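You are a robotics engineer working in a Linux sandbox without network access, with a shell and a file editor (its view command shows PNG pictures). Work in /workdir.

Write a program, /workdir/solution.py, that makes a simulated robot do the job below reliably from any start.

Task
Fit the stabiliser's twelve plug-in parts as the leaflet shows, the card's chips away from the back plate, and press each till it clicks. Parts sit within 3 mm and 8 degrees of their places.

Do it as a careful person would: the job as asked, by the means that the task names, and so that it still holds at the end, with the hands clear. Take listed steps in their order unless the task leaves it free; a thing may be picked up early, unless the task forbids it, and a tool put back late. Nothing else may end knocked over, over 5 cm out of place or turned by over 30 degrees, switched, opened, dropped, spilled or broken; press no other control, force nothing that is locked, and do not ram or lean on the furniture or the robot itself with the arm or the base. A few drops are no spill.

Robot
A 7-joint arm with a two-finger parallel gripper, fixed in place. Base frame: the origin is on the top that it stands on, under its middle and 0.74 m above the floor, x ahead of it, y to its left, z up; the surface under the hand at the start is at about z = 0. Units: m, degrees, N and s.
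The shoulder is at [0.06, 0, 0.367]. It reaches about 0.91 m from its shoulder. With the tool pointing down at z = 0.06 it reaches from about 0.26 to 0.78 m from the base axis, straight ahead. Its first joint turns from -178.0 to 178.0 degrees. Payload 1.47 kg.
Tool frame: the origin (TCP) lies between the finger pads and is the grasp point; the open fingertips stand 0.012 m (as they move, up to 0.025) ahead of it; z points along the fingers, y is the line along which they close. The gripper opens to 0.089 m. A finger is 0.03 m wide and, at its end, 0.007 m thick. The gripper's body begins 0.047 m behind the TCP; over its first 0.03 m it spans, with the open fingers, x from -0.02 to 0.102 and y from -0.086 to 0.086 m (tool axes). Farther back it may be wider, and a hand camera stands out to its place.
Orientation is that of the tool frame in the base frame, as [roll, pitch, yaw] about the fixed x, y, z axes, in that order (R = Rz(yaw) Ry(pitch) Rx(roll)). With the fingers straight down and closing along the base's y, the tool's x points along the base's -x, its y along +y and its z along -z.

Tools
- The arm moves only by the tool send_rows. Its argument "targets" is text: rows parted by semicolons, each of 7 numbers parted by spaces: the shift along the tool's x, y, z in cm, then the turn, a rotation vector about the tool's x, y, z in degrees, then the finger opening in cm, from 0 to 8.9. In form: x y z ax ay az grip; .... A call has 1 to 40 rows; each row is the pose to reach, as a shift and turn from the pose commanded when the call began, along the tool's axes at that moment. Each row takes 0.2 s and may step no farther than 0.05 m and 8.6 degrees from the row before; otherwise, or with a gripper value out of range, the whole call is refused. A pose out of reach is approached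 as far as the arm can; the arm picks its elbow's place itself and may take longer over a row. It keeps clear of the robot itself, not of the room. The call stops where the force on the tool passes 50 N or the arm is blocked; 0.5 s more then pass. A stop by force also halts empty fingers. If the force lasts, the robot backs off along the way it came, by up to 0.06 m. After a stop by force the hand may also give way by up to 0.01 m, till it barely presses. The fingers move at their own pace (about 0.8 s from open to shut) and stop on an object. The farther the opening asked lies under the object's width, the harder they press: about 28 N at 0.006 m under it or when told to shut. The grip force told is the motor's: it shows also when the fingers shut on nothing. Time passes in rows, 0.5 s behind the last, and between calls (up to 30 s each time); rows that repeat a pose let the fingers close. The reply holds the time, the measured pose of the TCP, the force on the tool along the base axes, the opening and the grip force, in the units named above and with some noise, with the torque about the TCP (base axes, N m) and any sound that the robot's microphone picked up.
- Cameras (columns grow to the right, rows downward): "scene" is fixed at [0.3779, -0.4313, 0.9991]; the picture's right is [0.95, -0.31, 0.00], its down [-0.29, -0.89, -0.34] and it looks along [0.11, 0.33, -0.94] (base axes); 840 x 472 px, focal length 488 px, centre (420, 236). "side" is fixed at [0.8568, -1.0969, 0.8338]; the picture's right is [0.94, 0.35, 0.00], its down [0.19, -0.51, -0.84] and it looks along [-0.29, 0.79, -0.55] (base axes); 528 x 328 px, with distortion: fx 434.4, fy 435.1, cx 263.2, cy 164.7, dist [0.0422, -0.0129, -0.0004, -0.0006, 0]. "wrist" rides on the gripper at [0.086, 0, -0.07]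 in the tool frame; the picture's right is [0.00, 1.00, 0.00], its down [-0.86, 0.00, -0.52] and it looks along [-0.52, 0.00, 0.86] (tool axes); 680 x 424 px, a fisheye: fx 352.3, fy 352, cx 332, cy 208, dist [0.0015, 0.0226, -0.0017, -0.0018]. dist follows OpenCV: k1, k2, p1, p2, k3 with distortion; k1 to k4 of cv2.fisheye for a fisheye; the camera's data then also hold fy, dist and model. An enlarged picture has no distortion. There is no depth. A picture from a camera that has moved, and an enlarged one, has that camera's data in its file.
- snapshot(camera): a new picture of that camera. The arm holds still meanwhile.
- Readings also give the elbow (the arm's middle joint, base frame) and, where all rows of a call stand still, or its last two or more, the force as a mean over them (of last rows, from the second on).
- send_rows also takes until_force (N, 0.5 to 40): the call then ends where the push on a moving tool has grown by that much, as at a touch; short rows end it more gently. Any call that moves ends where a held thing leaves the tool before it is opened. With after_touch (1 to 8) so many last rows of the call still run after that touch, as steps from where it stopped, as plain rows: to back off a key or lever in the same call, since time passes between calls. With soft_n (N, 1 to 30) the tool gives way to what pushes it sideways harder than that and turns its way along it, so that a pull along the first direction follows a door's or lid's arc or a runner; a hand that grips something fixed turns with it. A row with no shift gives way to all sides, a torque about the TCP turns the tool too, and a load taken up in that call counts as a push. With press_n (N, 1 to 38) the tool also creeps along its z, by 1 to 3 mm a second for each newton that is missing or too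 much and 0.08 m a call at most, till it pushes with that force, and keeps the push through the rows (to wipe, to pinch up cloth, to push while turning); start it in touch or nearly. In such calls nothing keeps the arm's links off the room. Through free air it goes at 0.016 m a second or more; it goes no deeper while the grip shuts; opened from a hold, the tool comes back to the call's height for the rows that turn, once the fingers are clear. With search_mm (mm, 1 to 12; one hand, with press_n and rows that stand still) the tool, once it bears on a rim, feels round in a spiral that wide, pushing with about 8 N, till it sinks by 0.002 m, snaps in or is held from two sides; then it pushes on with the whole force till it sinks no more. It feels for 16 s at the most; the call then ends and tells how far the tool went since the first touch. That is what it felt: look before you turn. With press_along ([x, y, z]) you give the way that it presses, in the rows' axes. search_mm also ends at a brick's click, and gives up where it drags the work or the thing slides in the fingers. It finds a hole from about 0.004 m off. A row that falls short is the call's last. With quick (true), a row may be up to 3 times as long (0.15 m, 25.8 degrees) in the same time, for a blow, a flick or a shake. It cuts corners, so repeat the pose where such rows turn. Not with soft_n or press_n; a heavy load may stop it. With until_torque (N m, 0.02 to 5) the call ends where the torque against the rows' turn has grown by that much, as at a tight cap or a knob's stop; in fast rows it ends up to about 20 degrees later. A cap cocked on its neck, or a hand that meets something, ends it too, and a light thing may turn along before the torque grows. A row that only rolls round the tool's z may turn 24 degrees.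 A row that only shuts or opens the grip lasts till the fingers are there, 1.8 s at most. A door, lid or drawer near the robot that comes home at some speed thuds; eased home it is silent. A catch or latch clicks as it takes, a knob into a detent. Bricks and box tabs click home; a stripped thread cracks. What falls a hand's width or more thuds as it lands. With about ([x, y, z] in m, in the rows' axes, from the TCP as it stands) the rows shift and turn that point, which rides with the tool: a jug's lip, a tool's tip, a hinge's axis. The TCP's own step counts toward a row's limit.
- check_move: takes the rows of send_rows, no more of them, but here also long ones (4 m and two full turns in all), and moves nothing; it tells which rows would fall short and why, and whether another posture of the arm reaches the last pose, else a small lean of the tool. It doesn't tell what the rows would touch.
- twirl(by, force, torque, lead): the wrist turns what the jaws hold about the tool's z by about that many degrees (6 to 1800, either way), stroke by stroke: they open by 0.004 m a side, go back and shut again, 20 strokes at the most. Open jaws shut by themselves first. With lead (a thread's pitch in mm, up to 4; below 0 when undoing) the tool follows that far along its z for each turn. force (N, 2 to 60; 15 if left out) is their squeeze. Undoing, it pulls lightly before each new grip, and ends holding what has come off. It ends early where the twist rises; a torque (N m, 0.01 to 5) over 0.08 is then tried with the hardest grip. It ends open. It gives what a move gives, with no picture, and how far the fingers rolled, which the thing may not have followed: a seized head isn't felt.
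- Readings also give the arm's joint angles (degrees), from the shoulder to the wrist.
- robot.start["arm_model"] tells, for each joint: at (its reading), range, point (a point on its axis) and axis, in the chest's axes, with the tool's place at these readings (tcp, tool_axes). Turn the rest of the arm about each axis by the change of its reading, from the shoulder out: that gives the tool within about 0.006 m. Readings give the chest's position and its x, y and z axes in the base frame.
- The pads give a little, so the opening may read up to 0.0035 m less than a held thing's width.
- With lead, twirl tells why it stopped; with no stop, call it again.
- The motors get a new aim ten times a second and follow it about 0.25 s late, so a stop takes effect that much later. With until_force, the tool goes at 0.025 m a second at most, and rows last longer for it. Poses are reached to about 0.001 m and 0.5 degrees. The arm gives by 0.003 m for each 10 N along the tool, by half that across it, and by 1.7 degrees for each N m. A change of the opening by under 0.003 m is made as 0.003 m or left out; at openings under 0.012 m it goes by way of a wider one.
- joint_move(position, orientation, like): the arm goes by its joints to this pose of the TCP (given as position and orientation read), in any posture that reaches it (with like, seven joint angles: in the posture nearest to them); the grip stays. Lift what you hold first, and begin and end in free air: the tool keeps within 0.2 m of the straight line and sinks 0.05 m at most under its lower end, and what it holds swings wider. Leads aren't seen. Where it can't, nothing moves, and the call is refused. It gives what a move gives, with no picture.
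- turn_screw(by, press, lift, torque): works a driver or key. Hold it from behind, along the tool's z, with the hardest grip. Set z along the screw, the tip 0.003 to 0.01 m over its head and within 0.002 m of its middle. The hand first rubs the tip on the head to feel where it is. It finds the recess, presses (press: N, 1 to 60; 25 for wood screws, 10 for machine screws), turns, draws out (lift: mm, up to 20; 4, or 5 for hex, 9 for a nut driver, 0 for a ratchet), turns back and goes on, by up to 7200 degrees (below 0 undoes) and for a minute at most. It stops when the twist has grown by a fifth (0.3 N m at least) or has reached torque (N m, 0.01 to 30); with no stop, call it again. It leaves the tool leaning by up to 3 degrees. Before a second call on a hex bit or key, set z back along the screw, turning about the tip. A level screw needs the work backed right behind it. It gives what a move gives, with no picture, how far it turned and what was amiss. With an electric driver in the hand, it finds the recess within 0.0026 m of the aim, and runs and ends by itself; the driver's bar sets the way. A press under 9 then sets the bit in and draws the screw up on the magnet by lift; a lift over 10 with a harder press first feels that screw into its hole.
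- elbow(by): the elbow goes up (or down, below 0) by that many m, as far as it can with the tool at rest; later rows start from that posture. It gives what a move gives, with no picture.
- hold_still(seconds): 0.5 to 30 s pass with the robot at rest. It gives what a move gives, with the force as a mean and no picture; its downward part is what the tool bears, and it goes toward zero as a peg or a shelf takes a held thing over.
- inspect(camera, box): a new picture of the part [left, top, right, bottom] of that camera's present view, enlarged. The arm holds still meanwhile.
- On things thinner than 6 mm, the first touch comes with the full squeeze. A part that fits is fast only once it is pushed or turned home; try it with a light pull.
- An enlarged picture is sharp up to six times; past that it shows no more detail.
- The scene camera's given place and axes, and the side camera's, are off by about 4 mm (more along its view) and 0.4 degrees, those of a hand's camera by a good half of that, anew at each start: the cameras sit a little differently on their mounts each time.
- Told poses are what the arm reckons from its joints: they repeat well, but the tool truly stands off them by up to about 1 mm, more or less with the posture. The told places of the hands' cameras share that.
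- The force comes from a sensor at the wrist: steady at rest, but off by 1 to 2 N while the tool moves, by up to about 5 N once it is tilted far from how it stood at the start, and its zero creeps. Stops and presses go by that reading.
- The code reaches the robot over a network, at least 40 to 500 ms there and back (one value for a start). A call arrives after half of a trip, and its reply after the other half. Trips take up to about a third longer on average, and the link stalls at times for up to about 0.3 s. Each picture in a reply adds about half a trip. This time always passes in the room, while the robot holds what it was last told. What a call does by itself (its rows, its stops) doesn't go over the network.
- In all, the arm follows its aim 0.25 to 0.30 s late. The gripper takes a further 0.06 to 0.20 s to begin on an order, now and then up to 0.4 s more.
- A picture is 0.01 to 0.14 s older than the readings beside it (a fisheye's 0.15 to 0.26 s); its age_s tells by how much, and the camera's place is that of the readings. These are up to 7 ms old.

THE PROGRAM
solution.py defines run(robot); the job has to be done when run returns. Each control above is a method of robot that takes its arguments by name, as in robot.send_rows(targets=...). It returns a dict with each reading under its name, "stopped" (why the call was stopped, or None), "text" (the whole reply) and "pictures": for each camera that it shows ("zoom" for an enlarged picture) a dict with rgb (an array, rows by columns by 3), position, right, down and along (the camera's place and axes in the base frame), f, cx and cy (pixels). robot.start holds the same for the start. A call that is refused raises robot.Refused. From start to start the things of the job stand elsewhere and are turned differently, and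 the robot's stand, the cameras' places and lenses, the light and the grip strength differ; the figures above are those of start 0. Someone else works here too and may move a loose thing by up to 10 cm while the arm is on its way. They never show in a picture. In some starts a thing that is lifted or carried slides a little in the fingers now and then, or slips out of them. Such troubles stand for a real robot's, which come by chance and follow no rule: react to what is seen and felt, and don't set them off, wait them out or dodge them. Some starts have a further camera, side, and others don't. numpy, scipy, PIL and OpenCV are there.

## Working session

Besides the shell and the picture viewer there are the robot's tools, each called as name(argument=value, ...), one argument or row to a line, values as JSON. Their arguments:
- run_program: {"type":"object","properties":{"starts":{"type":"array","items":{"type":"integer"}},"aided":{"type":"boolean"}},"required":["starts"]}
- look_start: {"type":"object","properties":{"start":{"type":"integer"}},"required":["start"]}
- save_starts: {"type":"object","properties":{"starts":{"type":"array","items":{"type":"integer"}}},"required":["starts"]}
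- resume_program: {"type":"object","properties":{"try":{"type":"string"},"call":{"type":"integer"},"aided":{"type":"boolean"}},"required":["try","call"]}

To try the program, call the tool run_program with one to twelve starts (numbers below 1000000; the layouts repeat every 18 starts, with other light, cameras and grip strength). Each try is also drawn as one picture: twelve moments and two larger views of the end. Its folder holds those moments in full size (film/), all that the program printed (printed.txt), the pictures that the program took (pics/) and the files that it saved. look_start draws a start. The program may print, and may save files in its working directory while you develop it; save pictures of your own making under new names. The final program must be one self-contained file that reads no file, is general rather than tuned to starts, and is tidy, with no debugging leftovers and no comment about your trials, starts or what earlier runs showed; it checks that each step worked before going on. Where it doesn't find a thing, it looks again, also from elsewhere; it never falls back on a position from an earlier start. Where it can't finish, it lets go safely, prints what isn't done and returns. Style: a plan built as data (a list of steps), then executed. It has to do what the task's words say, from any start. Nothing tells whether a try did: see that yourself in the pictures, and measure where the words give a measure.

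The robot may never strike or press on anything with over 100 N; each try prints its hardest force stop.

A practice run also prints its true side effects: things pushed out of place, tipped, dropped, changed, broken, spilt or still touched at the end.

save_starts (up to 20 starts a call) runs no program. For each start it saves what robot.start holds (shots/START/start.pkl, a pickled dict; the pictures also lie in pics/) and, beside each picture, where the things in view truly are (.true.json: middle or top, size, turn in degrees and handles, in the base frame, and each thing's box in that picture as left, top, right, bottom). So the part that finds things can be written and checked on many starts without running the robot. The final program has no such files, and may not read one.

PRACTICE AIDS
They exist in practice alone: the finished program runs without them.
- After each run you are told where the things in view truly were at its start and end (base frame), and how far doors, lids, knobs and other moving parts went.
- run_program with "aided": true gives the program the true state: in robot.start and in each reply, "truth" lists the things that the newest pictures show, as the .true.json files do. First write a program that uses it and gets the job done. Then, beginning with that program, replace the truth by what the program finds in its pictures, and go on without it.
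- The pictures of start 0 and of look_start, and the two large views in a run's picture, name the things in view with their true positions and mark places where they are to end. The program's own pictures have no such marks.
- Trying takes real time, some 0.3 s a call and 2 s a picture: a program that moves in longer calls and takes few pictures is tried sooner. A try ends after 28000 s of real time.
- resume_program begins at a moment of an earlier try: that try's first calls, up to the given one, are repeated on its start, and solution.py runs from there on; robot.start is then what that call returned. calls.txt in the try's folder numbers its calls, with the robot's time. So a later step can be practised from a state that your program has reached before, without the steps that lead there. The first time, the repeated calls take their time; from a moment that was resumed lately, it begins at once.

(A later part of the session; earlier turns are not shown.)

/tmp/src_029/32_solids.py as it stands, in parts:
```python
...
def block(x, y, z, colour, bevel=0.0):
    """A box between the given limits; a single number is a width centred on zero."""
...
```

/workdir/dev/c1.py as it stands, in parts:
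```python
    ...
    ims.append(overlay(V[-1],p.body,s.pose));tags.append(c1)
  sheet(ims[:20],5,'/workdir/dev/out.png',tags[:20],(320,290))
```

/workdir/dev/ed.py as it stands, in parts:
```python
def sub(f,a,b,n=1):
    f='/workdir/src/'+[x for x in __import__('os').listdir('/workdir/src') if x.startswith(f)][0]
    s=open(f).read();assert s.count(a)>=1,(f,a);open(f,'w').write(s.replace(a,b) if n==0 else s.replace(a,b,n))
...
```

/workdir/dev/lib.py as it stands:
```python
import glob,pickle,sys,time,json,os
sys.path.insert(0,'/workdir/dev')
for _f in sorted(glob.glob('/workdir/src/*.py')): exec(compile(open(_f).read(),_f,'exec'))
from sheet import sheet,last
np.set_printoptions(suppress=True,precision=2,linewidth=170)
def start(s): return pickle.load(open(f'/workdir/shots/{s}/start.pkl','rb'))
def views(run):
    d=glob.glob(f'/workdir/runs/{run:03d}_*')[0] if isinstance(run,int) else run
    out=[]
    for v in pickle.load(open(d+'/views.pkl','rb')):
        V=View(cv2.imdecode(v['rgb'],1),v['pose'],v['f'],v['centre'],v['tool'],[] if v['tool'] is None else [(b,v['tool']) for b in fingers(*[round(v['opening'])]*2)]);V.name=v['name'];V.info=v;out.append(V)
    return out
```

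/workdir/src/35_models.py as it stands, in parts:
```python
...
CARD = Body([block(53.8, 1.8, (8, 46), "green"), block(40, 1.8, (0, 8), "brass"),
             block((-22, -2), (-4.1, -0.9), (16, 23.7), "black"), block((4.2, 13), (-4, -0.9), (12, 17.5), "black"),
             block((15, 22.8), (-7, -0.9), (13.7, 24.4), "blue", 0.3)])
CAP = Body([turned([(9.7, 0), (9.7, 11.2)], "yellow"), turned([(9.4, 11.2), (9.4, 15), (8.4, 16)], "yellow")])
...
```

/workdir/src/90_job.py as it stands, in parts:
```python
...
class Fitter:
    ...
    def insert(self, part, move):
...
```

```bash
cd /workdir && cat src/60_hand.py src/65_bench.py
```

```text
# --------------------------------------------------------------------------- driving the robot


class Trouble(Exception):
    """A step did not go as it should; it may be tried again."""


class FellShort(Trouble):
    """The arm has not got where it was sent."""


class Dropped(Trouble):
    """The fingers have lost what they held."""


def in_rows(way, pace=25.0):
    """Evenly spaced poses along a way, at most `pace` mm and 6.5 degrees apart."""
    legs = [untwist(inv(A) @ B) for A, B in zip(way, way[1:])]
    lengths = [max(np.linalg.norm(v[:3]) / pace, np.linalg.norm(v[3:]) / 6.5, 1e-6) for v in legs]
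    marks = np.cumsum([0] + lengths)
    stops = np.interp(np.linspace(0, marks[-1], int(marks[-1]) + 2)[1:-1], marks, range(len(way)))
    return [way[int(s)] @ twist(legs[int(s)] * (s % 1)) for s in stops] + [way[-1]]


class Hand:
    """The robot's controls in base-frame poses, with the latest readings."""

    def __init__(self, robot):
        self.robot, start = robot, robot.start
        self.arm = Arm(start)
        self.lenses = start["pictures"]
        self.clicks = 0
        self.note(start)
        self.told_mount = inv(self.pose) @ camera_pose(self.lenses["wrist"])
        self.camera_error = {name: np.eye(4) for name in self.lenses}
        self.gains = {name: np.ones(3) for name in self.lenses}
        self.aim, self.grip = self.pose, self.opening

    @property
    def mount(self):
        return self.told_mount @ self.camera_error["wrist"]

    def note(self, reply):
        spin = Rotation.from_euler("xyz", reply["orientation"], degrees=True)
        self.pose = pose(spin.as_matrix(), np.array(reply["position"]) * 1000)
        self.joints = np.array(reply["joint angles"])
        self.force = np.array(reply["wrist_force"])
        self.opening, self.squeeze = reply["width"] * 1000, reply["grip_force"]
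        self.stopped = reply["stopped"]
        self.clicks += any(sound in str(reply.get("heard")) for sound in ("snap", "click"))
        if "left the tool" in str(self.stopped):
            self.aim = self.pose
            raise Dropped("it slipped out of the fingers")

    def send(self, poses, grip=None, **options):
        """One call of rows through the given poses."""
        self.grip = self.grip if grip is None else float(np.clip(grip, 0, 89))
        steps = [untwist(inv(self.aim) @ T) * [.1, .1, .1, 1, 1, 1] for T in poses]
        rows = ";".join(" ".join(f"{v:.4f}" for v in (*step, self.grip / 10)) for step in steps)
        self.note(self.robot.send_rows(targets=rows, **options))
        distance, angle = apart(poses[-1], self.pose)
        loaded = self.stopped or "press_n" in options or distance > 2 or angle > 1.5
        self.aim = self.pose if loaded else poses[-1] @ twist(0.2 * untwist(inv(poses[-1]) @ self.pose))

    def through(self, rows, grip=None, **options):
        """Rows, in as few calls as they allow; True if nothing stopped them."""
        while rows:
            near = itertools.takewhile(lambda T: apart(self.aim, T)[1] < 120, rows[:40])
            count = max(len(list(near)), 1)
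            self.send(rows[:count], grip, **options)
            if self.stopped:
                return False
            distance, angle = apart(self.pose, rows[count - 1])
            if distance > 8 or angle > 5:
                raise FellShort("the arm fell short of its aim")
            rows = rows[count:] and in_rows([self.aim, rows[count]], 45) + rows[count + 1:]
        return True

    def line(self, target, grip=None, pace=25.0, **options):
        return self.through(in_rows([self.aim, target], pace), grip, **options)

    def travel(self, target, room, grip=None, load=None):
        """Go to the target by a way that clears the room, and rest there; load: points that ride along."""
        openings = sorted((self.opening, self.opening if grip is None else grip))
        lowest = gripper_clouds(*map(round, openings))[0] if load is None else load

        def clearance(q):
            tools = self.arm.forward(q)[0]
            points = place_all(tools, lowest)
            gaps = [room.gap(tools, openings, 12), room.arm_gap(self.arm, q), room.headroom(points, 12).min(1)]
            if apart(tools[0], tools[-1])[0] > 120:     # something may have been put down unseen
                gaps.append(points[..., 2].min(1) - (55 if load is None else 28))
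            return np.min(gaps, 0)

        (joints,), (strain,) = self.arm.solve(target[None])
        if not np.isfinite(strain):
            raise Trouble("the arm does not reach there")
        q = np.linspace(self.joints, joints, int(np.abs(joints - self.joints).max() / 1.5) + 2)
        straight = np.flatnonzero(np.abs(q[:, 5]) < 15)
        if len(straight) and 0 < straight[0] and straight[-1] < len(q) - 1:    # pass that in the arm's plane
            q[:, 4] = np.interp(range(len(q)), [0, *straight[[0, -1]], len(q) - 1], [q[0, 4], 0, 0, q[-1, 4]])
        try:
            self.glide(target, q, clearance(q), grip, 40 if load is None else 25)
            if np.abs(joints - self.joints).max() > 25:
                self.swing(target, joints, clearance, grip)
        except FellShort:
            if not self.swing(target, joints, clearance, grip):
                raise
        self.settle()

    def glide(self, target, q, gap, grip, pace):
        """Follow in rows the way that the joint angles q make, lifted wherever the gap under it is small."""
        if gap.min() < -300:
            raise Trouble("there is no free way there")
        path = self.arm.forward(q)[0]
        path[0], path[-1] = self.aim, target
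        along = np.cumsum([0] + [max(d, 2 * a) for d, a in map(apart, path[:-1], path[1:])])
        beyond = np.maximum(np.abs(along[:, None] - along) - 15, 0)
        path[:, 2, 3] = np.maximum(path[:, 2, 3], np.where(
            gap < 14, path[:, 2, 3] + 14 - gap - 0.6 * beyond, -np.inf).max(1))
        if apart(self.aim, path[0])[0] > 1:
            self.go(in_rows([self.aim, path[0]]))
        rows = in_rows([self.aim, *path[1:]], pace)
        if apart(path[-1], target)[0] > 1:
            rows += [path[-1]] + in_rows([path[-1], target], 15)
        self.go(rows + [target], grip)

    def swing(self, target, joints, clearance, grip):
        """Go by the joints, in which rows let the posture stray, as high as need be; False if that cannot be."""
        for rise in (0, 40, 90, 160):
            ends = shift(z=rise) @ np.array([self.aim, target])
            q, reached = self.arm.follow(ends, [self.joints, joints])
            if reached.all() and clearance(np.linspace(*q, 60)).min() > 10:
                if rise or grip not in (None, self.grip):
                    self.go(in_rows([self.aim, ends[0]]), grip)
                angles = Rotation.from_matrix(ends[1, :3, :3]).as_euler("xyz", degrees=True)
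                try:
                    self.note(self.robot.joint_move(position=(ends[1, :3, 3] / 1000).tolist(),
                                                    orientation=angles.tolist(), like=q[1].tolist()))
                except self.robot.Refused:
                    if rise:
                        self.go(in_rows([self.aim, shift(z=-rise) @ ends[0]], 15))
                    return False
                self.aim = self.pose if self.stopped else ends[1]
                if self.stopped:
                    raise Trouble(f"the arm was stopped on its way: {self.stopped}")
                if rise:
                    self.go(in_rows([self.aim, target], 15))
                return True
        return False

    def go(self, rows, grip=None):
        if not self.through(rows, grip):
            raise Trouble(f"the arm was stopped on its way: {self.stopped}")

    def home_in(self, target):
        """Take out what the arm has fallen short of a pose nearby."""
        for _ in range(2):
            distance, angle = apart(self.pose, target)
            if distance < 0.5 and angle < 0.4:
                break
            self.send([self.aim @ inv(self.pose) @ target] * 2)

    def fingers(self, opening):
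        self.send([self.aim] * 2, opening)

    def push(self, way, force, rows, **options):
        self.send([self.aim] * rows, press_n=force, press_along=(unit(way) @ self.aim[:3, :3]).tolist(), **options)

    def ease_off(self):
        """Give way to whatever load is left on the tool."""
        for _ in range(3):
            if np.linalg.norm(self.force) > 5:
                self.push(-self.force, 1, 5)

    def press(self, force):
        """Push down with that force, then ease off. The aim leans inwards, as the arm gives outwards."""
        way = -Z - 0.4 * unit(self.aim[:3, 3] * [1, 1, 0])
        self.push(way, force, 8)
        self.push(way, 1, 5)
        self.ease_off()

    def feel_in(self, force):
        """Feel round on a rim for the hole, and push the held part into it."""
        self.push(-Z, force, 8, search_mm=4)
        self.ease_off()

    def settle(self):
        self.note(self.robot.hold_still(seconds=0.5))

    def look(self, points=None, camera="wrist"):
        """An enlarged picture that holds the given points."""
        lens, error = self.lenses[camera], self.camera_error[camera]
        low, high = np.zeros(2), np.array(lens["rgb"].shape[1::-1])
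        if points is not None:
            place = self.pose @ self.mount if camera == "wrist" else camera_pose(lens) @ error
            pixels = raw_pixels(lens, place, points)
            middle = (pixels.min(0) + pixels.max(0)) / 2
            half = np.maximum(np.ptp(pixels, axis=0) / 2, 40)
            low, high = np.maximum(middle - half, low), np.minimum(middle + half, high)
        if (high - low).min() < 20:
            raise Trouble("the place is out of the camera's view")
        picture = self.robot.inspect(camera=camera, box=[int(v) for v in (*low, *high)])["pictures"]["zoom"]
        view = View(balanced(picture["rgb"], self.gains[camera]), camera_pose(picture) @ error, picture["f"],
                    np.array([picture["cx"], picture["cy"]]))
        view.robot = [(body, self.pose) for body in fingers(*[round(self.opening)] * 2)]
        if camera == "wrist":
            view.tool = pose((view.pose @ inv(self.mount))[:3, :3], self.pose[:3, 3])
            view.pose = view.tool @ self.mount
        else:
            joints = self.arm.forward(self.joints)[1][0]
            view.robot += [(HAND, self.pose)] + [(ARM_PIECE, shift(*point)) for a, b in zip(joints, joints[1:])
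                                                 for point in np.linspace(a, b, 4)]
        return view

# --------------------------------------------------------------------------- what stands where


def ball(point, radius):
    return np.asarray(point) + radius * np.vstack([np.eye(3), -np.eye(3)])


def fallen_flat(body, T):
    """The pose, tipped about the body's lowest point until it lies flat."""
    points, up = apply(T, body.points), T[:3, np.abs(T[2, :3]).argmax()]
    foot, up = points[points[:, 2].argmin()], up * np.sign(up[2])
    return shift(*foot) @ turn(unit(np.cross(up, Z)), np.degrees(np.arccos(min(up[2], 1)))) @ shift(*-foot) @ T


class Bench:
    """The chassis and the parts, as far as they are known."""

    def __init__(self, parts):
        self.parts = parts
        self.chassis = self.bare_room = self.walled_room = None

    def set_chassis(self, chassis):
        self.chassis = chassis
        for part in self.parts:
            if part.fitted:
                part.pose = chassis @ part.seat
        self.bare_room = Room(chassis, self.scenery())
        self.walled_room = self.bare_room.plus([(WALL, chassis), (STAND, np.eye(4))])

    def at(self, x, y, z):
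        return apply(self.chassis, (x, y, z))

    def ground(self, points):
        """The height of the surface under the points; narrow things do not count."""
        around = points[:, None] + level_grid((-14, 15), (-14, 15), 0, 7).reshape(-1, 3)
        under = around[..., 2] - self.bare_room.headroom(around, 0)
        on_mat = self.bare_room.headroom(points * [1, 1, 0], 0) < -5
        return np.where(on_mat, np.maximum(np.percentile(under, 30, axis=1, method="lower"), MAT), 0)

    def rested(self, body, T):
        """The pose, set flat on the surface under it if it nearly lies so."""
        middle, flat = apply(T, body.middle), fallen_flat(body, T)
        flat = shift(*middle - apply(flat, body.middle)) @ flat
        drop = apply(flat, body.points)[:, 2].min() - self.ground(middle[None])[0]
        return shift(z=-drop) @ flat if abs(drop) < 1.5 and apart(T, flat)[1] < 2 else T

    def in_mouth(self, part):
        """Whether the part stands upright in or on its own socket."""
        seat = self.chassis @ part.seat
        off = part.place - apply(seat, part.body.middle)
        return np.hypot(*off[:2]) < 2.5 and off[2] < part.travel + 1 and part.angle(seat, part.pose) < 12

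    def scenery(self):
        return [(body, self.chassis) for body in SCENERY]

    def placed_parts(self, without=None):
        return [(p.body, p.pose) for p in self.parts if p.pose is not None and p is not without]

    def room(self, without=None):
        return self.walled_room.plus(self.placed_parts(without))

    def in_sight(self, view, without=None):
        """All that a view may show: (body, pose) pairs."""
        return [*self.scenery(), (STAND, np.eye(4)), (POLE, np.eye(4)), *self.placed_parts(without), *view.robot]
```

```bash
cd /workdir && cat src/70_eyes.py
```

```text
# --------------------------------------------------------------------------- looking


class Eyes:
    """Takes the pictures, and keeps the bench up to date from them."""

    def __init__(self, hand, bench):
        self.hand, self.bench = hand, bench
        self.ruled_out = {}

    def stands(self, point, distance, yaws, leans):
        """Tool poses from which the wrist camera sees the point just above the fingers."""
        spot = apply(self.hand.mount, distance * unit(np.array([0, -0.2, 1])))
        return np.array([shift(*point) @ turn(Z, yaw) @ turn(Y, -lean) @ DOWN @ shift(*-spot)
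                         for yaw, lean in zip(yaws, leans)])

    def effort(self, tools, room):
        """How awkward the poses are to take from here (inf: impossible)."""
        joints, strain = self.hand.arm.solve(tools)
        gap = np.minimum(room.gap(tools, (89, 89), 12), room.arm_gap(self.hand.arm, joints))
        gap = np.minimum(gap, place_all(tools, gripper_clouds(89, 89)[0])[..., 2].min(1) - 50)
        return np.where(gap > 20, strain + np.abs(joints - self.hand.joints).max(1) / 150, np.inf)

    def close_up(self, point, radius, earlier=(), part=None, distance=175):
        """A wrist picture of the place, from a side that the earlier ones did not take."""
        hand, room = self.hand, self.bench.room()
        yaws, leans = np.array(list(itertools.product(range(0, 360, 30), (-15, 3, 22, 45)))).T
        tools = np.vstack([self.stands(point, d, yaws, leans) for d in (distance, distance + 60)])
        eyes = (tools @ hand.mount)[:, :3, 3]
        cost = self.effort(tools, room) + np.repeat([0, 0.8], len(yaws))
        cost += np.abs(np.degrees(np.arccos(unit(eyes - point)[:, 2])) - 20) / 40
        for view in earlier:
            cosine = np.clip(unit(eyes - point) @ unit(view.eye - point), -1, 1)
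            cost += np.maximum(0, 32 - np.degrees(np.arccos(cosine))) / 8
        lines = eyes[:, None, None] + np.linspace(0.5, 0.95, 30)[:, None, None] * (
            ball(point, 8)[[0, 1, 3, 4]] - eyes[:, None, None])
        cost += 4 * (self.bench.room(part).headroom(lines, 0) < 0).any(1).mean(1)
        if not np.isfinite(cost.min()):
            raise Trouble("the camera cannot get there")
        hand.travel(tools[cost.argmin()], room, grip=89)
        return hand.look(ball(point, radius))

    def park(self):
        """Swing the arm off the board, out of the scene camera's way."""
        way = heading(self.bench.at(0, -600, 0))
        self.hand.travel(turn(Z, way) @ shift(400, 0, 260) @ DOWN, self.bench.room(), grip=89)

    def overview(self):
        """Scene pictures of the job board and the table around it."""
        self.park()
        tiles = [[self.bench.at(x + dx, y + dy, 20) for dx in (-165, 165) for dy in (-150, 150)]
                 for x in (-265, 0, 265) for y in (-195, 40)]
        views = []
        for tile in tiles:
            with contextlib.suppress(Trouble):
                views.append(self.hand.look(np.array(tile), "scene"))
        return views

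    def board_views(self):
        """Wrist pictures of the circuit board from several sides."""
        hand, room, views = self.hand, self.bench.room(), []
        middle = self.bench.at(0, -30, BOARD_TOP)
        corners = np.array([self.bench.at(x, y, 20) for x in (-135, 135) for y in (-110, 50)])
        for yaw, lean in ((-130, 5), (-65, -15), (0, 45), (0, -10), (65, 25), (130, -5)):
            tools = self.stands(middle, 230, heading(middle) + yaw + np.array([0, 15, -15, 0]), [lean] * 3 + [20])
            cost = self.effort(tools, room) + [0, 0.3, 0.3, 1]
            if np.isfinite(cost.min()):
                hand.travel(tools[cost.argmin()], room, grip=89)
                views.append(hand.look(corners))
        return views

    def find_chassis(self):
        """Find the chassis roughly in the scene camera's whole picture."""
        hand = self.hand
        for swing in (0, 35, -70):
            if swing:   # the arm may hide it
                above = shift(z=max(300 - hand.aim[2, 3], 0)) @ hand.aim
                hand.through(in_rows([hand.aim, above, turn(Z, swing) @ above]))
            score, chassis = match_chassis(hand.look(camera="scene"), shift(x=450), 560, range(0, 360, 5), 8)
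            if score > 0.3:
                self.bench.set_chassis(chassis)
                self.park()
                score, chassis = match_chassis(hand.look(camera="scene"), chassis, 40, range(-6, 7), 4)
                if score > 0.4:
                    return self.bench.set_chassis(chassis)
        raise Trouble("the stabiliser is not to be seen")

    def balance(self, camera, views):
        gains = colour_gains(views, self.bench.in_sight)
        self.hand.gains[camera] = self.hand.gains[camera] * gains
        for view in views:
            view.rgb = balanced(view.rgb, gains)

    def calibrate(self):
        """Find the chassis, and learn from it how each camera's colours and place are off."""
        hand, bench = self.hand, self.bench
        hand.camera_error = {name: np.eye(4) for name in hand.lenses}
        self.find_chassis()
        views = self.board_views()
        if len(views) < 3:
            raise Trouble("the wrist camera cannot get round the circuit board")
        bench.set_chassis(match_chassis(views[0], bench.chassis, 24, range(-4, 5), 2)[1])
        self.balance("wrist", views)
        chassis, hand.camera_error["wrist"], agreed = fit_mount(views, bench.chassis, hand.told_mount)
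        if agreed < 0.55:
            raise Trouble("the wrist camera's pictures do not suit the circuit board")
        bench.set_chassis(chassis)
        views = self.overview()
        self.balance("scene", views)
        seen, agreed = self.landmarks(views, (10, 10, 6, 0.4, 0.4, 0.5), (16, 10, 5, 2.5, 1.5))
        if agreed < 0.55:
            raise Trouble("the scene camera's pictures do not suit the job board")
        hand.camera_error["scene"] = inv(views[0].pose) @ chassis @ inv(seen) @ views[0].pose

    def landmarks(self, views, spreads, reaches):
        """The chassis pose that suits scene pictures, and how well."""
        def others(view):
            return [(TRANSFORMER, self.bench.chassis), *self.bench.placed_parts(), *view.robot]
        return fit(views, LANDMARKS, self.bench.chassis, others, about(LANDMARKS), spreads, reaches)[:2]

    def survey(self):
        """Bring the job board and the loose parts up to date from the scene camera."""
        for again in (False, True):
            if again:
                self.find_chassis()
            views = self.overview()
            seen, agreed = self.landmarks(views, (10, 10, 0.01, 0.01, 0.01, 2), (12, 6, 3, 1.5))
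            if agreed > 0.55:
                break
        else:
            raise Trouble("the job board is not to be made out")
        distance, angle = apart(self.bench.chassis, seen)
        if distance > 1.5 or angle > 0.4:
            self.bench.set_chassis(seen)
        self.search(views)

    def sweep(self):
        """Look for the loose parts with the wrist camera, place by place."""
        views = []
        for x, y in ((-270, -130), (-270, 70), (-90, 120), (90, 120), (270, 70),
                     (270, -130), (90, -220), (0, -30), (-90, -220)):
            with contextlib.suppress(Trouble):
                views.append(self.close_up(self.bench.at(x, y, 20), 150, distance=260))
        self.search(views)

    def search(self, views):
        """Check each loose part's place in the views, and look for those that are not there."""
        bench = self.bench

        def sight(part, place):
            view = max(views, key=lambda v: v.shows(v.project(ball(place, 35))).sum() + v.scale(place) / 10)
            return identify(part, [view], place, bench)

        loose = sorted((part for part in bench.parts if not part.fitted), key=lambda part: -part.body.area)
        for part in loose:
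            if part.pose is not None and self.cover(part, views) < 0.1:
                part.pose = None
        grid = apply(bench.chassis, level_grid((-440, 440), (-360, 200), 22, 2.5))
        missing = [part for part in loose if part.pose is None]
        backdrops = [Backdrop(view, view.project(grid), grid, bench.in_sight(view), 2.5) for view in views if missing]
        for part in missing:
            taken = [(other.place, np.sqrt(other.body.area) / 2) for other in bench.parts if other.pose is not None]
            places = likely_places(part, backdrops, grid, taken + self.ruled_out.get(part, []))
            places += [apply(bench.chassis @ nest, part.body.middle) for nest in (*part.nests, part.seat)]
            found = [s for s in (sight(part, place) for place in places) if s.outline > 0.4 and s.cover > 0]
            if found:
                part.pose = max(found, key=lambda s: s.merit + s.cover).pose

    def cover(self, part, views):
        """How well the colours in the best of the views bear out the part's pose."""
        things = functools.partial(self.bench.in_sight, without=part)
        return max((Silhouettes(part.body, [view], part.place, things).cover(part.pose)
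                    for view in views if view.shows(view.project(part.place), 10)), default=-1)

    def study(self, part):
        """Take the part's exact pose from close-ups; False if it is not where it was thought to be."""
        views, place = [], part.place
        for count in range(1, 5):
            views.append(self.close_up(place, part.body.radius + 14, views, part))
            sighting = identify(part, views[-3:], place, self.bench)
            if sighting.cover < -0.3 and count > 1:
                return False
            if sighting.outline > 0.4 and sighting.cover > -0.3:
                part.pose = self.bench.rested(part.body, sighting.pose)
                place = part.place
            if count > 1 and sighting.merit > (0.88, 0.75, 0.65)[count - 2]:
                return True
        return False

    def locate(self, part):
        """Make sure of where and how a loose part lies, searching ever wider for it."""
        self.ruled_out = {part: []}
        for search in (lambda: None, self.survey, self.survey, self.sweep, self.survey, self.sweep):
            search()
            if part.pose is not None:
                place = part.place
                if self.study(part):
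                    return
                self.ruled_out[part] = [(place, 12)] if search == self.survey else []
                part.pose = None
        raise Trouble("it is not to be found")

    def glance(self, part):
        """Check from just above a part that it still lies there, and set its pose right."""
        view = self.hand.look(ball(part.place, part.body.radius + 10))
        things = functools.partial(self.bench.in_sight, without=part)
        sighting = refine(part, [view], part.pose, things, (1.5, 1.5, 0.1, 0.1, 0.1, 2))
        cover = Silhouettes(part.body, [view], part.place, things).cover(sighting.pose)
        distance, angle = apart(part.pose, sighting.pose)
        if sighting.outline < 0.4 or cover < -0.3 or distance > 3.5 or angle > 6:
            raise Trouble("it no longer lies where it was seen")
        part.pose = sighting.pose

    def in_hand(self, part, held):
        """The pose of a held part in the tool's frame, set right from the wrist camera's picture."""
        view = self.hand.look(ball(apply(self.hand.pose @ held, part.body.middle), part.body.radius + 16))
        return between_pads(part, view, held, functools.partial(self.bench.in_sight, without=part))

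    def socket(self, part, held):
        """The chassis pose as the wrist camera shows it from above the part's socket."""
        bench = self.bench
        view = self.hand.look(ball((bench.chassis @ part.seat)[:3, 3], 65))
        others = [(FRAME, bench.chassis), (TRANSFORMER, bench.chassis), (part.body, view.tool @ held),
                  *bench.placed_parts(part), *view.robot]
        seen, agreed, _ = fit([view], CIRCUIT_BOARD, bench.chassis, lambda view: others, about(CIRCUIT_BOARD),
                              (2, 2, 0.2, 0.05, 0.05, 0.3), (3, 2, 1))
        if agreed < 0.45:
            raise Trouble("the socket is not where it was seen")
        if apart(bench.chassis, seen)[0] > 1.5:
            bench.set_chassis(pose(seen[:3, :3], [*seen[:2, 3], bench.chassis[2, 3]]))
        return seen

    def shows_seated(self, part, views):
        things = functools.partial(self.bench.in_sight, without=part)
        sightings = (refine(part, views, part.pose @ turn(X, lean), things, (1.5, 1.5, 1.5, 1, 1, 1))
                     for lean in part.leans)
        return any(s.outline > 0.45 and apart(part.pose, s.pose)[0] < 2.5 for s in sightings)

    def seated(self, part, from_here=True):
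        """Whether close-ups show the part in its seat."""
        self.hand.settle()
        views = [self.hand.look(ball(part.place, part.body.radius + 14))] if from_here else []
        while not (views and self.shows_seated(part, views)):
            if len(views) == 3:
                return False
            views.append(self.close_up(part.place, part.body.radius + 14, views, part))
        return True

    def missing(self):
        """The fitted parts that are no longer to be seen in their seats; the cover hides the fuses."""
        self.park()
        view = self.hand.look(ball(self.bench.at(0, -25, 35), 140), "scene")
        return [part for part in self.bench.parts if part.body is not FUSE
                and not (self.shows_seated(part, [view]) or self.seated(part, from_here=False))]
```

```bash
cd /workdir && cat src/80_grasps.py; cat dev/spy.py dev/ed.py dev/drop.py
```

```text
# --------------------------------------------------------------------------- choosing a grasp

HOVER = 45      # how far over a grasp the tool comes and goes
SHORT = 5       # how far over its seat a part may be let go, to be pressed home with the fingertips


@functools.lru_cache(None)
def grasps(part, axis, width):
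    """Tool poses, in the part's frame, that close on it along an axis, and how poor each hold is."""
    points, normals, _, areas = part.body.surface(1.2)
    along = points[:, axis] - (width / 2 if axis == 2 else 0)
    face = (np.abs(along + width / 2) < 0.35) & (normals[:, axis] < -0.9)
    proud = np.abs(along) > width / 2 + 0.5
    middle = np.array([0, 0, width / 2 if axis == 2 else np.average(points[face, 2], weights=areas[face])])
    closing = (turn(Z, 90), np.eye(4), turn(X, 90))[axis]
    side, depth = (a.reshape(-1, 1) for a in np.meshgrid(np.arange(-20, 21, 4), np.arange(-14, 20)))

    def under_pad(local, margin):
        across, behind = np.abs(local[:, 0] - side), depth - local[:, 2]
        return (across < PAD_WIDTH / 2 + margin) & (behind > -margin) & (behind < PAD_LENGTH + margin)

    tools, costs = [], []
    for yaw, lean in itertools.product((0, 180), range(-180, 180, 5)):
        frame = shift(*middle) @ closing @ turn(Z, yaw) @ turn(Y, lean) @ DOWN
        local = apply(inv(frame), points)
        touched = under_pad(local[face], -0.2 if axis in part.edges else -1) * areas[face]
        share = np.minimum(touched.sum(1) / min(areas[face].sum(), 160), 1)
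        patch = touched @ points[face] / np.maximum(touched.sum(1, keepdims=True), 1e-9)
        off_middle = np.linalg.norm(np.delete(patch - middle, axis, 1), axis=1)
        cost = 2.5 * (1 - share) + 30 * np.maximum(0.25 - share, 0) + off_middle / 12
        cost += np.abs(side[:, 0]) / 16 + np.maximum(depth[:, 0] - 10, 0) / 10
        if part.axis not in (None, axis) and abs(frame[part.axis, 2]) < 0.7:
            cost += 2 * np.maximum(1 - depth[:, 0], 0)      # pads short of its middle squeeze a round part out
        for i in np.flatnonzero((share > 0.08) & ~under_pad(local[proud], 5).any(1)):
            tools.append(frame @ shift(side[i, 0], 0, depth[i, 0] - tip(width)))
            costs.append(cost[i])
    return np.array(tools), np.array(costs)


@dataclass
class Move:
    """One way of taking a part from where it lies to somewhere else."""
    cost: float
    width: float
    spin: np.ndarray        # the part's pose is first turned by this
    grasp: np.ndarray       # the tool in the part's frame
    target: np.ndarray      # the part's pose at the end
    take_opening: float
    leave_opening: float
    kind: str = ""


class Planner:
    """Picks the next move for a part: into its socket if a grasp allows that, else a step towards it."""
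    SPACINGS = ((16, 3, 0.0), (10, 2, 0.5), (6, 1, 1.3))    # opening to spare, margin beside it, cost

    def __init__(self, arm, bench):
        self.arm, self.bench = arm, bench
        self.last_move = None
        self.shunned = []       # tool poses that have led to trouble

    @staticmethod
    def plausible(tools, width):
        """Which tool poses keep the gripper off a bare table."""
        rise = tools[..., 2, :]
        lowest = rise[..., 3] + tip(width) * rise[..., 2] - PAD_WIDTH / 2 * np.abs(rise[..., 0])
        return (np.abs(rise[..., 1]) < 0.6) & (rise[..., 0] > -0.67) & (rise[..., 2] < -0.35) & (lowest > 0)

    def strain(self, tools, room):
        """How awkward it is for the arm to come down to each pose (inf: impossible)."""
        arm, hovers = self.arm, shift(z=HOVER) @ tools
        kinds = np.round(tools[:, :3] * [20, 20, 20, 0.02]).reshape(len(tools), -1)
        _, first, kind = np.unique(kinds, axis=0, return_index=True, return_inverse=True)
        kind, (above, strain) = kind.ravel(), arm.solve(hovers[first])
        below, reached = arm.follow(tools[first], above, rounds=6)
        strain = np.where(reached & (room.arm_gap(arm, below) > 10), strain, np.inf)[kind]
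        stretched = np.flatnonzero(np.minimum(above, below)[kind, 3] < 75)
        if len(stretched):  # near the end of its reach, one pose cannot stand for those like it
            above, up = arm.follow(hovers[stretched], above[kind[stretched]], rounds=6)
            below, down = arm.follow(tools[stretched], below[kind[stretched]], rounds=6)
            possible = up & down & (np.minimum(above, below)[:, 3] > LEAST_ELBOW + 1.5)
            strain[stretched] = np.where(possible & (room.arm_gap(arm, below) > 10), arm.strain(above), np.inf)
        return strain

    def rate(self, poses, tools, width, room, extras=0.0):
        """For each grasp: its least cost among the part's poses, that pose's index and the opening."""
        placings = (poses[:, None] @ tools).reshape(-1, 4, 4)
        cost, opening = np.full(len(placings), np.inf), np.zeros(len(placings))
        left = np.flatnonzero(self.plausible(placings, width))
        for spare, margin, price in self.SPACINGS:
            if len(left):
                gap = room.gap(placings[left], (width, width + spare), margin, stride=15)
                if (gap > 0.7).any():
                    gap[gap > 0.7] = room.gap(placings[left[gap > 0.7]], (width, width + spare), margin)
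                price = np.where(gap > 0.7, price + 0.4 * np.maximum(3 - gap, 0), np.inf)
                better = price < cost[left]
                cost[left[better]], opening[left[better]] = price[better], width + spare
                left = left[gap < 2]
        free = np.flatnonzero(np.isfinite(cost))
        if len(free):
            cost[free] += self.strain(placings[free], room) / 2
        for tool in self.shunned:
            cost += 1.5 * ((np.linalg.norm(placings[:, :3, 3] - tool[:3, 3], axis=1) < 15)
                           & ((placings[:, :3, :3] * tool[:3, :3]).sum((1, 2)) > 2.9))
        cost, opening = cost.reshape(len(poses), -1) + np.reshape(extras, (-1, 1)), opening.reshape(len(poses), -1)
        which = cost.argmin(0)
        return cost.min(0), which, opening[which, np.arange(len(tools))]

    def best(self, part, start, targets, room, bound, extras=0.0, lean_limit=180, by_edges=False):
        """The cheapest move from the start to any of the targets, if there is one below the bound."""
        choice, extras = None, np.broadcast_to(extras, len(targets))
        for axis, width in (part.widths | part.edges if by_edges else part.widths).items():
            tools, cost = grasps(part, axis, width)
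            starts = levelled(part, start) @ part.spins
            starts, level = starts[most_level(starts, axis)], np.abs(targets[:, 2, axis]) < 0.05
            if axis == part.axis:   # rolling it comes to the same as leaning the tool
                starts, level = starts[:1], level & (np.abs(targets[:, 2, 2]) > 0.999)
            if not level.any():
                continue
            ends, least = targets[level], extras[level].min()
            at_end = ends[:, None] @ tools
            lean = np.degrees(np.arccos(np.clip(-at_end[..., 2, 2], -1, 1))).min(0)
            cost = cost + lean / min(lean_limit, 90)
            use = self.plausible(starts[:, None] @ tools, width).any(0) & self.plausible(at_end, width).any(0)
            order = np.flatnonzero(use & (lean < lean_limit))
            order = order[np.argsort(cost[order])]
            for batch in np.array_split(order, len(order) // 100 + 1):
                if not len(batch) or cost[batch[0]] + least + 0.3 > bound:
                    break
                take, spin, take_opening = self.rate(starts, tools[batch], width, room)
                total = cost[batch] + take
                hopeful = np.flatnonzero(total + least < bound)
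                if len(hopeful):
                    leave, end, leave_opening = self.rate(ends, tools[batch[hopeful]], width, room, extras[level])
                    k = (total[hopeful] + leave).argmin()
                    i = hopeful[k]
                    if total[i] + leave[k] < bound:
                        bound = total[i] + leave[k]
                        choice = Move(bound, width, inv(start) @ starts[spin[i]], tools[batch[i]],
                                      ends[end[k]], take_opening[i], leave_opening[k])
        return choice

    def work_spot(self, part):
        """A free place on the table in front of the job board, at a handy reach."""
        spots = np.array([self.bench.at(x, y, 0) for x in range(-240, 241, 40) for y in (-250, -290)])
        cost = np.abs(np.linalg.norm(spots, axis=1) - 500)
        for other in self.bench.parts:
            if other is not part and other.pose is not None:
                cost += 10 * np.maximum(120 - np.linalg.norm(spots - other.place, axis=1), 0)
        return spots[cost.argmin()]

    def set_down(self, part, attitudes):
        """Poses of the part at the work spot; the attitudes' x points away from the robot."""
        spot = self.work_spot(part)
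        poses = shift(*spot) @ turn(Z, heading(spot)) @ np.array(attitudes)
        poses[:, :2, 3] += spot[:2] - place_all(poses, part.body.middle[None])[:, 0, :2]
        poses[:, 2, 3] -= place_all(poses, part.body.points)[..., 2].min(1)
        return poses

    def perches(self, part, room):
        """Poses of a flat part, the same side up, across a nest: there its edges stand free."""
        flat = turn(X, np.copysign(90, part.pose[2, 1])) @ shift(*-part.body.middle)
        poses = np.array([self.bench.chassis @ shift(*perch) @ turn(Z, yaw) @ flat
                          for perch in PERCHES for yaw in range(0, 360, 45)])
        poses[:, 2, 3] -= room.headroom(place_all(poses, cloud(part.body, 2)), 0).min(1)
        return poses

    def learn(self, failed):
        """Take note that a move has failed, at the given tool pose if that may be to blame."""
        self.last_move = None
        if failed is not None:
            self.shunned.append(failed)

    def next_move(self, part):
        room = self.bench.room(part)
        seats = self.bench.chassis @ part.seat @ part.spins
        short = shift(z=SHORT) @ seats
        choice = None

        def consider(kind, targets, detour, **options):
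            nonlocal choice
            detour += 6 * (kind != "seat" and self.last_move in ((part, kind), (part, "upright")))
            move = self.best(part, part.pose, targets, room, (choice.cost if choice else 40) - detour, **options)
            if move:
                choice = replace(move, cost=move.cost + detour, kind=kind)

        def onward(poses, targets, bound, **options):
            moves = (self.best(part, T, targets, room, bound, **options) for T in poses)
            return [move.cost if move else bound + 4 for move in moves]

        def all_round(rests):
            return self.set_down(part, [turn(Z, yaw) @ rest for rest in rests for yaw in range(0, 360, 30)])

        def poor():
            return not choice or choice.cost > 12.5

        consider("seat", seats, 0, lean_limit=12)
        consider("seat", short, 2.5, lean_limit=12)
        if part.edges:      # it cannot stand on the table
            aslant = dict(lean_limit=45, by_edges=True)
            consider("seat", short, 7, **aslant)
            if poor():
                perches = self.perches(part, room)
                consider("lying", perches, 8, extras=onward(perches, short, 8, **aslant), by_edges=True)
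        else:
            upright = all_round([np.eye(4)])
            consider("upright", upright, 5)
            consider("upright", all_round(tipped(part.body, np.eye(4))), 7.5)
            if poor():
                for rest in distinct(part, [turn(Y, -90) @ turn(Z, roll) for roll in (0, 90, 180, 270)], 15):
                    extras = onward(all_round([rest]), upright, 6)
                    consider("lying", all_round([rest]), 10, extras=extras)
                    consider("lying", all_round(tipped(part.body, rest)), 12.5, extras=extras * 4)
            if not choice:
                consider("moved", all_round([turn(X, 180)]), 15)
        if not choice:
            raise Trouble("the fingers cannot get at it")
        self.last_move = part, choice.kind
        return choice


def tipped(body, rest):
    """Four attitudes, each tipped a little, from which a body falls back to the given one."""
    points = apply(rest, body.points - body.middle)
    foot = points[points[:, 2] < points[:, 2].min() + 0.3]
    return [turn(np.cross(Z, way), min(0.4 * np.degrees(np.arctan2((foot @ way).max(), -foot[0, 2])), 20)) @ rest
            for way in (X, -X, Y, -Y)]


def levelled(part, T):
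    """A part's pose; a round one is rolled so that its y is level."""
    if part.axis is None or abs(T[2, part.axis]) > 0.95:
        return T
    rolls = T @ np.array([turn(np.eye(3)[part.axis], roll) for roll in np.arange(0, 180, 0.25)])
    return rolls[np.abs(rolls[:, 2, 1]).argmin()]


def most_level(poses, axis):
    """In which of the poses the axis is nearest to level."""
    slopes = np.abs(poses[:, 2, axis])
    return slopes < slopes.min() + 0.05

# ---- development only: logging and checkpoints around the real program
import pickle, time, traceback, os
LIMIT = 3
LOG = open('log.txt', 'w'); CALLS = open('spy.txt', 'w')
np.set_printoptions(suppress=True, precision=1, linewidth=200)
class S: n = 0; t = 0; truth = None; F = None; views = []; last = None; sightings = []; bad = 0
def log(*a): print(f'{S.n:4d}', *a, file=LOG, flush=True)
class Spy:
    def __init__(self, robot): self._r = robot; self.start = robot.start; self.Refused = robot.Refused
    def __getattr__(self, name):
        def call(**k):
            S.n += 1
            if S.bad > LIMIT or time.time() - S.t > 2000: raise RuntimeError('dev limit')
            try: r = getattr(self._r, name)(**k)
            except self.Refused as e: log('REFUSED', name, e); raise
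            if 'truth' in r: S.truth = r['truth']
            S.last = r
            if 'position' not in r: print(S.n, name, k, file=CALLS, flush=True); return r
            o = {a: b for a, b in k.items() if a not in ('targets', 'press_along', 'position', 'orientation', 'like')}
            line = f"{name} {k['targets'].count(';')+1 if 'targets' in k else ''} {o} t={r.get('time_s')} p={np.array(r['position'])*1000} F={r['wrist_force']} w={r['width']*1000:.1f}/{r['grip_force']} {r.get('heard','')} {str(r['stopped'] or '').split('; the comm')[0]} {r.get('the tool went since the first touch','')}"
            print(S.n, line, file=CALLS, flush=True)
            if 'heard' in r or 'press_n' in k or (r['stopped'] and 'until_force' not in k): log('   *', line[line.index(' F='):].replace('stopped in row 8: it sank and bears again, or is held from two sides', 'sank'))
            return r
        return call
def spy(cls, name, after=None, before=None):
    f = getattr(cls, name)
    def g(self, *a, **k):
        b = before(self, *a, **k) if before else None
        r = f(self, *a, **k)
        if after: after(self, r, b, *a, **k)
        return r
    setattr(cls, name, g)
def true_place(part, near):
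    if not S.truth: return ''
    c = [np.array(t['centre']) * 1000 for t in S.truth if t['name'] == part.name or 'cartr' in t['name'] and part.name.endswith('fuse')]
    return 'truth-est %s' % (min(c, key=lambda p: np.linalg.norm(p - near)) - near) if c else ''
def local(p): return apply(inv(S.F.bench.chassis), p)
_refine = refine
def refine(*a, **k):
    S.sighting = _refine(*a, **k); S.sightings.append(S.sighting); return S.sighting
_identify = identify
def identify(part, views, near, bench):
    s = _identify(part, views, near, bench)
    if views[0].tool is not None: S.ident = getattr(S, 'ident', []) + ['%.2f/%.2f/%.2f' % (s.outline, s.merit, s.cover)]
    return s
def checkpoint(F, part):
    h = F.hand
    pickle.dump(dict(n=S.n, err=h.camera_error, gains=h.gains, told=h.told_mount, arm=h.arm.__dict__, aim=h.aim, grip=h.grip, chassis=F.bench.chassis,
                     lenses={k: {a: (b if a != 'rgb' else np.zeros(b.shape[:2] + (0,))) for a, b in v.items()} for k, v in h.lenses.items()},
                     parts=[(p.pose, p.fitted) for p in F.bench.parts]), open(f'ck{S.n}.pkl', 'wb'))
def _study(self, r, b, part):
    S.bad += not r
    log(' study', r, S.ident, 'at', local(part.place), 'up', (part.pose[2, :3] * 10).round().astype(int), true_place(part, part.place)); S.ident = []
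S.ident = []
spy(Eyes, 'locate', before=lambda self, part: (checkpoint(S.F, part), log(part.name.upper(), 'real %d' % (time.time() - S.t)), setattr(S, 'ident', [])))
spy(Eyes, 'study', _study)
spy(Eyes, 'survey', lambda self, r, b: log(' survey; missing', [p.name for p in self.bench.parts if p.pose is None]))
spy(Eyes, 'sweep', lambda self, r, b: log(' sweep; missing', [p.name for p in self.bench.parts if p.pose is None]))
def _lean(T): return round(np.degrees(np.arccos(np.clip(-T[2, 2], -1, 1))) * np.sign(T[2, 0] + 1e-3))
spy(Planner, 'next_move', lambda self, m, b, p: log(' move', m.kind, 'cost %.1f' % m.cost, 'w', m.width, round(m.take_opening - m.width), round(m.leave_opening - m.width),
    'lean', _lean(p.pose @ m.spin @ m.grasp), _lean(m.target @ m.grasp), 'tip', apply(m.grasp, [0, 0, tip(m.width)])))
spy(Eyes, 'glance', lambda self, r, b, p: log(' glance %.2f' % S.sighting.outline, p.place - b), lambda self, p: p.place)
spy(Fitter, 'pick', lambda self, r, b, p, m: log(' picked %.1f %.0fN' % (self.hand.opening, self.hand.squeeze)))
def _in_hand(self, r, b, p, held):
    m = p.body.middle
    log(' in hand', apply(r, m) - apply(held, m), true_place(p, apply(self.hand.pose @ r, m)))
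spy(Hand, 'swing', lambda self, r, b, t, j, *a: log(' swing', r, b.round(), '->', self.joints.round()) if not r or np.abs(j - self.joints).max() > 10 else None, lambda self, *a: self.joints)
def _glide(self, target, q, *a):
    flips = np.abs(q[:, 5]).min() < 12 and np.abs(q[:, 4]).max() > 25
    try: _g(self, target, q, *a)
    except FellShort: log(' glide short', flips, q[0].round(), '->', q[-1].round(), self.joints.round()); raise
    if flips: log(' flip', 'ok' if np.abs(q[-1] - self.joints).max() < 40 else 'astray', q[0].round(), '->', q[-1].round(), self.joints.round())
_g = Hand.glide; Hand.glide = _glide
spy(Eyes, 'in_hand', _in_hand, lambda *a: len(S.sightings))
spy(Eyes, 'socket', lambda self, r, b, p, held: log(' socket', untwist(inv(self.bench.chassis) @ r)))
spy(Eyes, 'seated', lambda self, r, b, p, **k: log(' seated', r, '%.2f' % S.sighting.outline, untwist(inv(p.pose) @ S.sighting.pose), true_place(p, p.place)))
spy(Fitter, 'release', before=lambda self, p, o: log(' release; off seat' if np.linalg.norm(local((self.hand.pose @ self.held)[:3, 3]) - p.seat[:3, 3]) < 30 else ' release; at',
    local((self.hand.pose @ self.held)[:3, 3]) - p.seat[:3, 3], self.hand.force))
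spy(Fitter, 'confirm', lambda *a: setattr(S, 'bad', 0))
spy(Fitter, 'press_home', before=lambda self, p: log(' press home'))
_print = print
def print(*a, **k):
    if 'file' not in k: log('SAID', *a); S.bad += 1
    _print(*a, **k)
_init = Fitter.__init__
def init(self, robot, parts):
    if RESUME:
        c = pickle.load(open(RESUME, 'rb')); robot.start = dict(robot.start, pictures=c['lenses']); S.n = c['n']
    _init(self, robot, parts); S.F = self
    if RESUME:
        h = self.hand; h.camera_error, h.gains, h.told_mount, h.aim, h.grip = c['err'], c['gains'], c['told'], c['aim'], c['grip']; h.arm.__dict__.update(c['arm'])
        for p, (T, f) in zip(parts, c['parts']): p.pose, p.fitted = T, f
        self.bench.set_chassis(c['chassis'])
Fitter.__init__ = init
ONLY = None
def lenient(action):
    def f():
        try: action()
        except RuntimeError as e:
            if time.time() - S.t > 2000: raise
            log('GAVE UP'); S.bad = 0; S.F.let_go(action.args[0])
    return f
_plan = make_plan
def make_plan(fitter, parts):
    plan = _plan(fitter, parts)
    if ONLY: plan = plan[:2] + [plan[2 + i] for i in ONLY] + plan[14:]
    if RESUME: plan = [s for s in plan[2:] if not any(p.fitted and p.name in s[0] for p in parts)]
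    if ONLY: plan = [(n, lenient(a)) for n, a in plan]
    return plan[:STEPS]
_run = run
def run(robot):
    S.t = time.time(); import signal; signal.alarm(2100)
    try: _run(Spy(robot))
    except Exception as e: log(traceback.format_exc() if 'dev limit' not in str(e) else e); _print(traceback.format_exc()[-200:])
    log('END real %d' % (time.time() - S.t))
def sub(f,a,b,n=1):
    f='/workdir/src/'+[x for x in __import__('os').listdir('/workdir/src') if x.startswith(f)][0]
    s=open(f).read();assert s.count(a)>=1,(f,a);open(f,'w').write(s.replace(a,b) if n==0 else s.replace(a,b,n))
def between(f,a,b,new):
    f='/workdir/src/'+[x for x in __import__('os').listdir('/workdir/src') if x.startswith(f)][0]
    s=open(f).read();i=s.index(a);j=s.index(b,i) if b else len(s);open(f,'w').write(s[:i]+new+s[j:])

# practice harness: pull the part out again and drop it somewhere
LIMIT = 6
_release = Fitter.release
def release(self, p, opening):
    at = local((self.hand.pose @ self.held)[:3, 3])
    if DROPS and np.linalg.norm(at - p.seat[:3, 3]) < 12:
        x, y, z, tilt = DROPS.pop(0); hand = self.hand
        log(' DROP', (x, y, z, tilt), 'was off seat', at - p.seat[:3, 3], 'clicks', hand.clicks)
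        hand.line(shift(z=30) @ hand.aim, pace=3)
        T = self.bench.chassis @ shift(x, y, z) @ turn(X, tilt) @ turn(Z, np.random.default_rng(int(x)).uniform(-10, 10))
        self.carry(p, T); self.held = None; p.pose = None
        hand.fingers(hand.opening + 25); S.bad = 0
        raise Dropped('drop %d' % len(DROPS))
    _release(self, p, opening)
Fitter.release = release
```

```bash
cd /workdir/dev && cat > /tmp/e1.py <<'E'
import sys; sys.path.insert(0,'/workdir/dev')
from ed import *
sub('35','''             block((-22, -2), (-4.1, -0.9), (16, 23.7), "black"), block((4.2, 13), (-4, -0.9), (12, 17.5), "black"),
             block((15, 22.8), (-7, -0.9), (13.7, 24.4), "blue", 0.3)])''','''             block((-21.8, -2.1), (-4, -0.9), (19.9, 27.5), "black"),
             block((4.2, 13), (-4, -0.9), (13.8, 21.5), "black"),
             block((15, 22.9), (-6.4, -0.9), (12.8, 26.9), "blue")])''')
E
python3 /tmp/e1.py && cat c1.py && timeout 500 python3 -u c1.py 033_start43 032_start44
```

```text
from replay import *
np.set_printoptions(suppress=True,precision=1,linewidth=200)
import lib
def cases(runs,name='control card'):
  for run in runs:
    R=Run(run);cur=None
    for l in open(R.d+'/log.txt'):
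        m=re.match(r' *(\d+) ([A-Z ]+) real',l)
        if m: cur=m.group(2).lower();c0=int(m.group(1))
        if ' survey' in l: c0=int(l.split()[0])
        if cur==name and ' study ' in l and 'truth' in l:
            c1=int(l.split()[0]);g=[np.array(x.split(),float) for x in re.findall(r'\[([-\d. ]*)\]',l)]
            b=R.bench(c1);p=part_of(b,cur);p.pose=None;near=apply(b.chassis,g[0])+g[2]
            if g[1][2]>8: continue
            C=[c for c in R.M if c0<c<=c1 and 'wrist' in R.lines[c]][:2];yield run,c1,b,p,[R.view(c) for c in C],near
if __name__=='__main__':
  ims=[];tags=[]
  for run,c1,b,p,V,near in cases(sys.argv[1:]):
    t=time.time();s=identify(p,V,near+[1,-1,0],b)
    print(run,c1,'%.2f/%.2f/%.2f'%(s.outline,s.merit,s.cover),(s.pose[2,:3]*100).round().astype(int),'err',(apply(s.pose,p.body.middle)-near).round(1),'%.0fs'%(time.time()-t),flush=True)
    ims.append(overlay(V[-1],p.body,s.pose));tags.append(c1)
  sheet(ims[:20],5,'/workdir/dev/out.png',tags[:20],(320,290))
033_start43 389 0.76/0.91/0.05 [  0 -94  33] err [0.1 0.7 0.8] 3s
033_start43 418 0.82/0.97/0.55 [   2 -100    1] err [0.5 0.6 0.5] 1s
033_start43 466 0.84/0.95/0.53 [   4 -100    1] err [ 0.1  0.  -0.4] 1s
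033_start43 496 0.76/0.91/0.46 [  -1 -100    2] err [-0.4 -0.   0.4] 1s
033_start43 545 0.82/0.95/0.46 [  1 -96 -27] err [-0.1 -0.2 -0.4] 3s
033_start43 581 0.80/0.93/0.56 [  -1 -100   -6] err [-0.3  0.7  0.8] 1s
033_start43 636 0.79/0.90/0.60 [ 4 97 24] err [0.3 0.2 0.3] 3s
033_start43 688 0.75/0.90/0.56 [-19 -98   1] err [0.1 0.  0.1] 3s
033_start43 720 0.78/0.93/0.49 [   0 -100    1] err [-0.   0.1  0. ] 1s
033_start43 771 0.84/0.97/0.54 [ 16 -97 -17] err [-0.7 -0.1 -0.2] 3s
033_start43 801 0.82/0.96/0.56 [   2 -100    0] err [-0.4 -0.1  0.1] 1s
032_start44 364 0.80/0.92/0.63 [  5 100   5] err [-1.  -1.6  1.8] 3s
032_start44 384 0.84/0.99/0.66 [  7 100   0] err [-0.4 -2.1 -0.6] 3s
```

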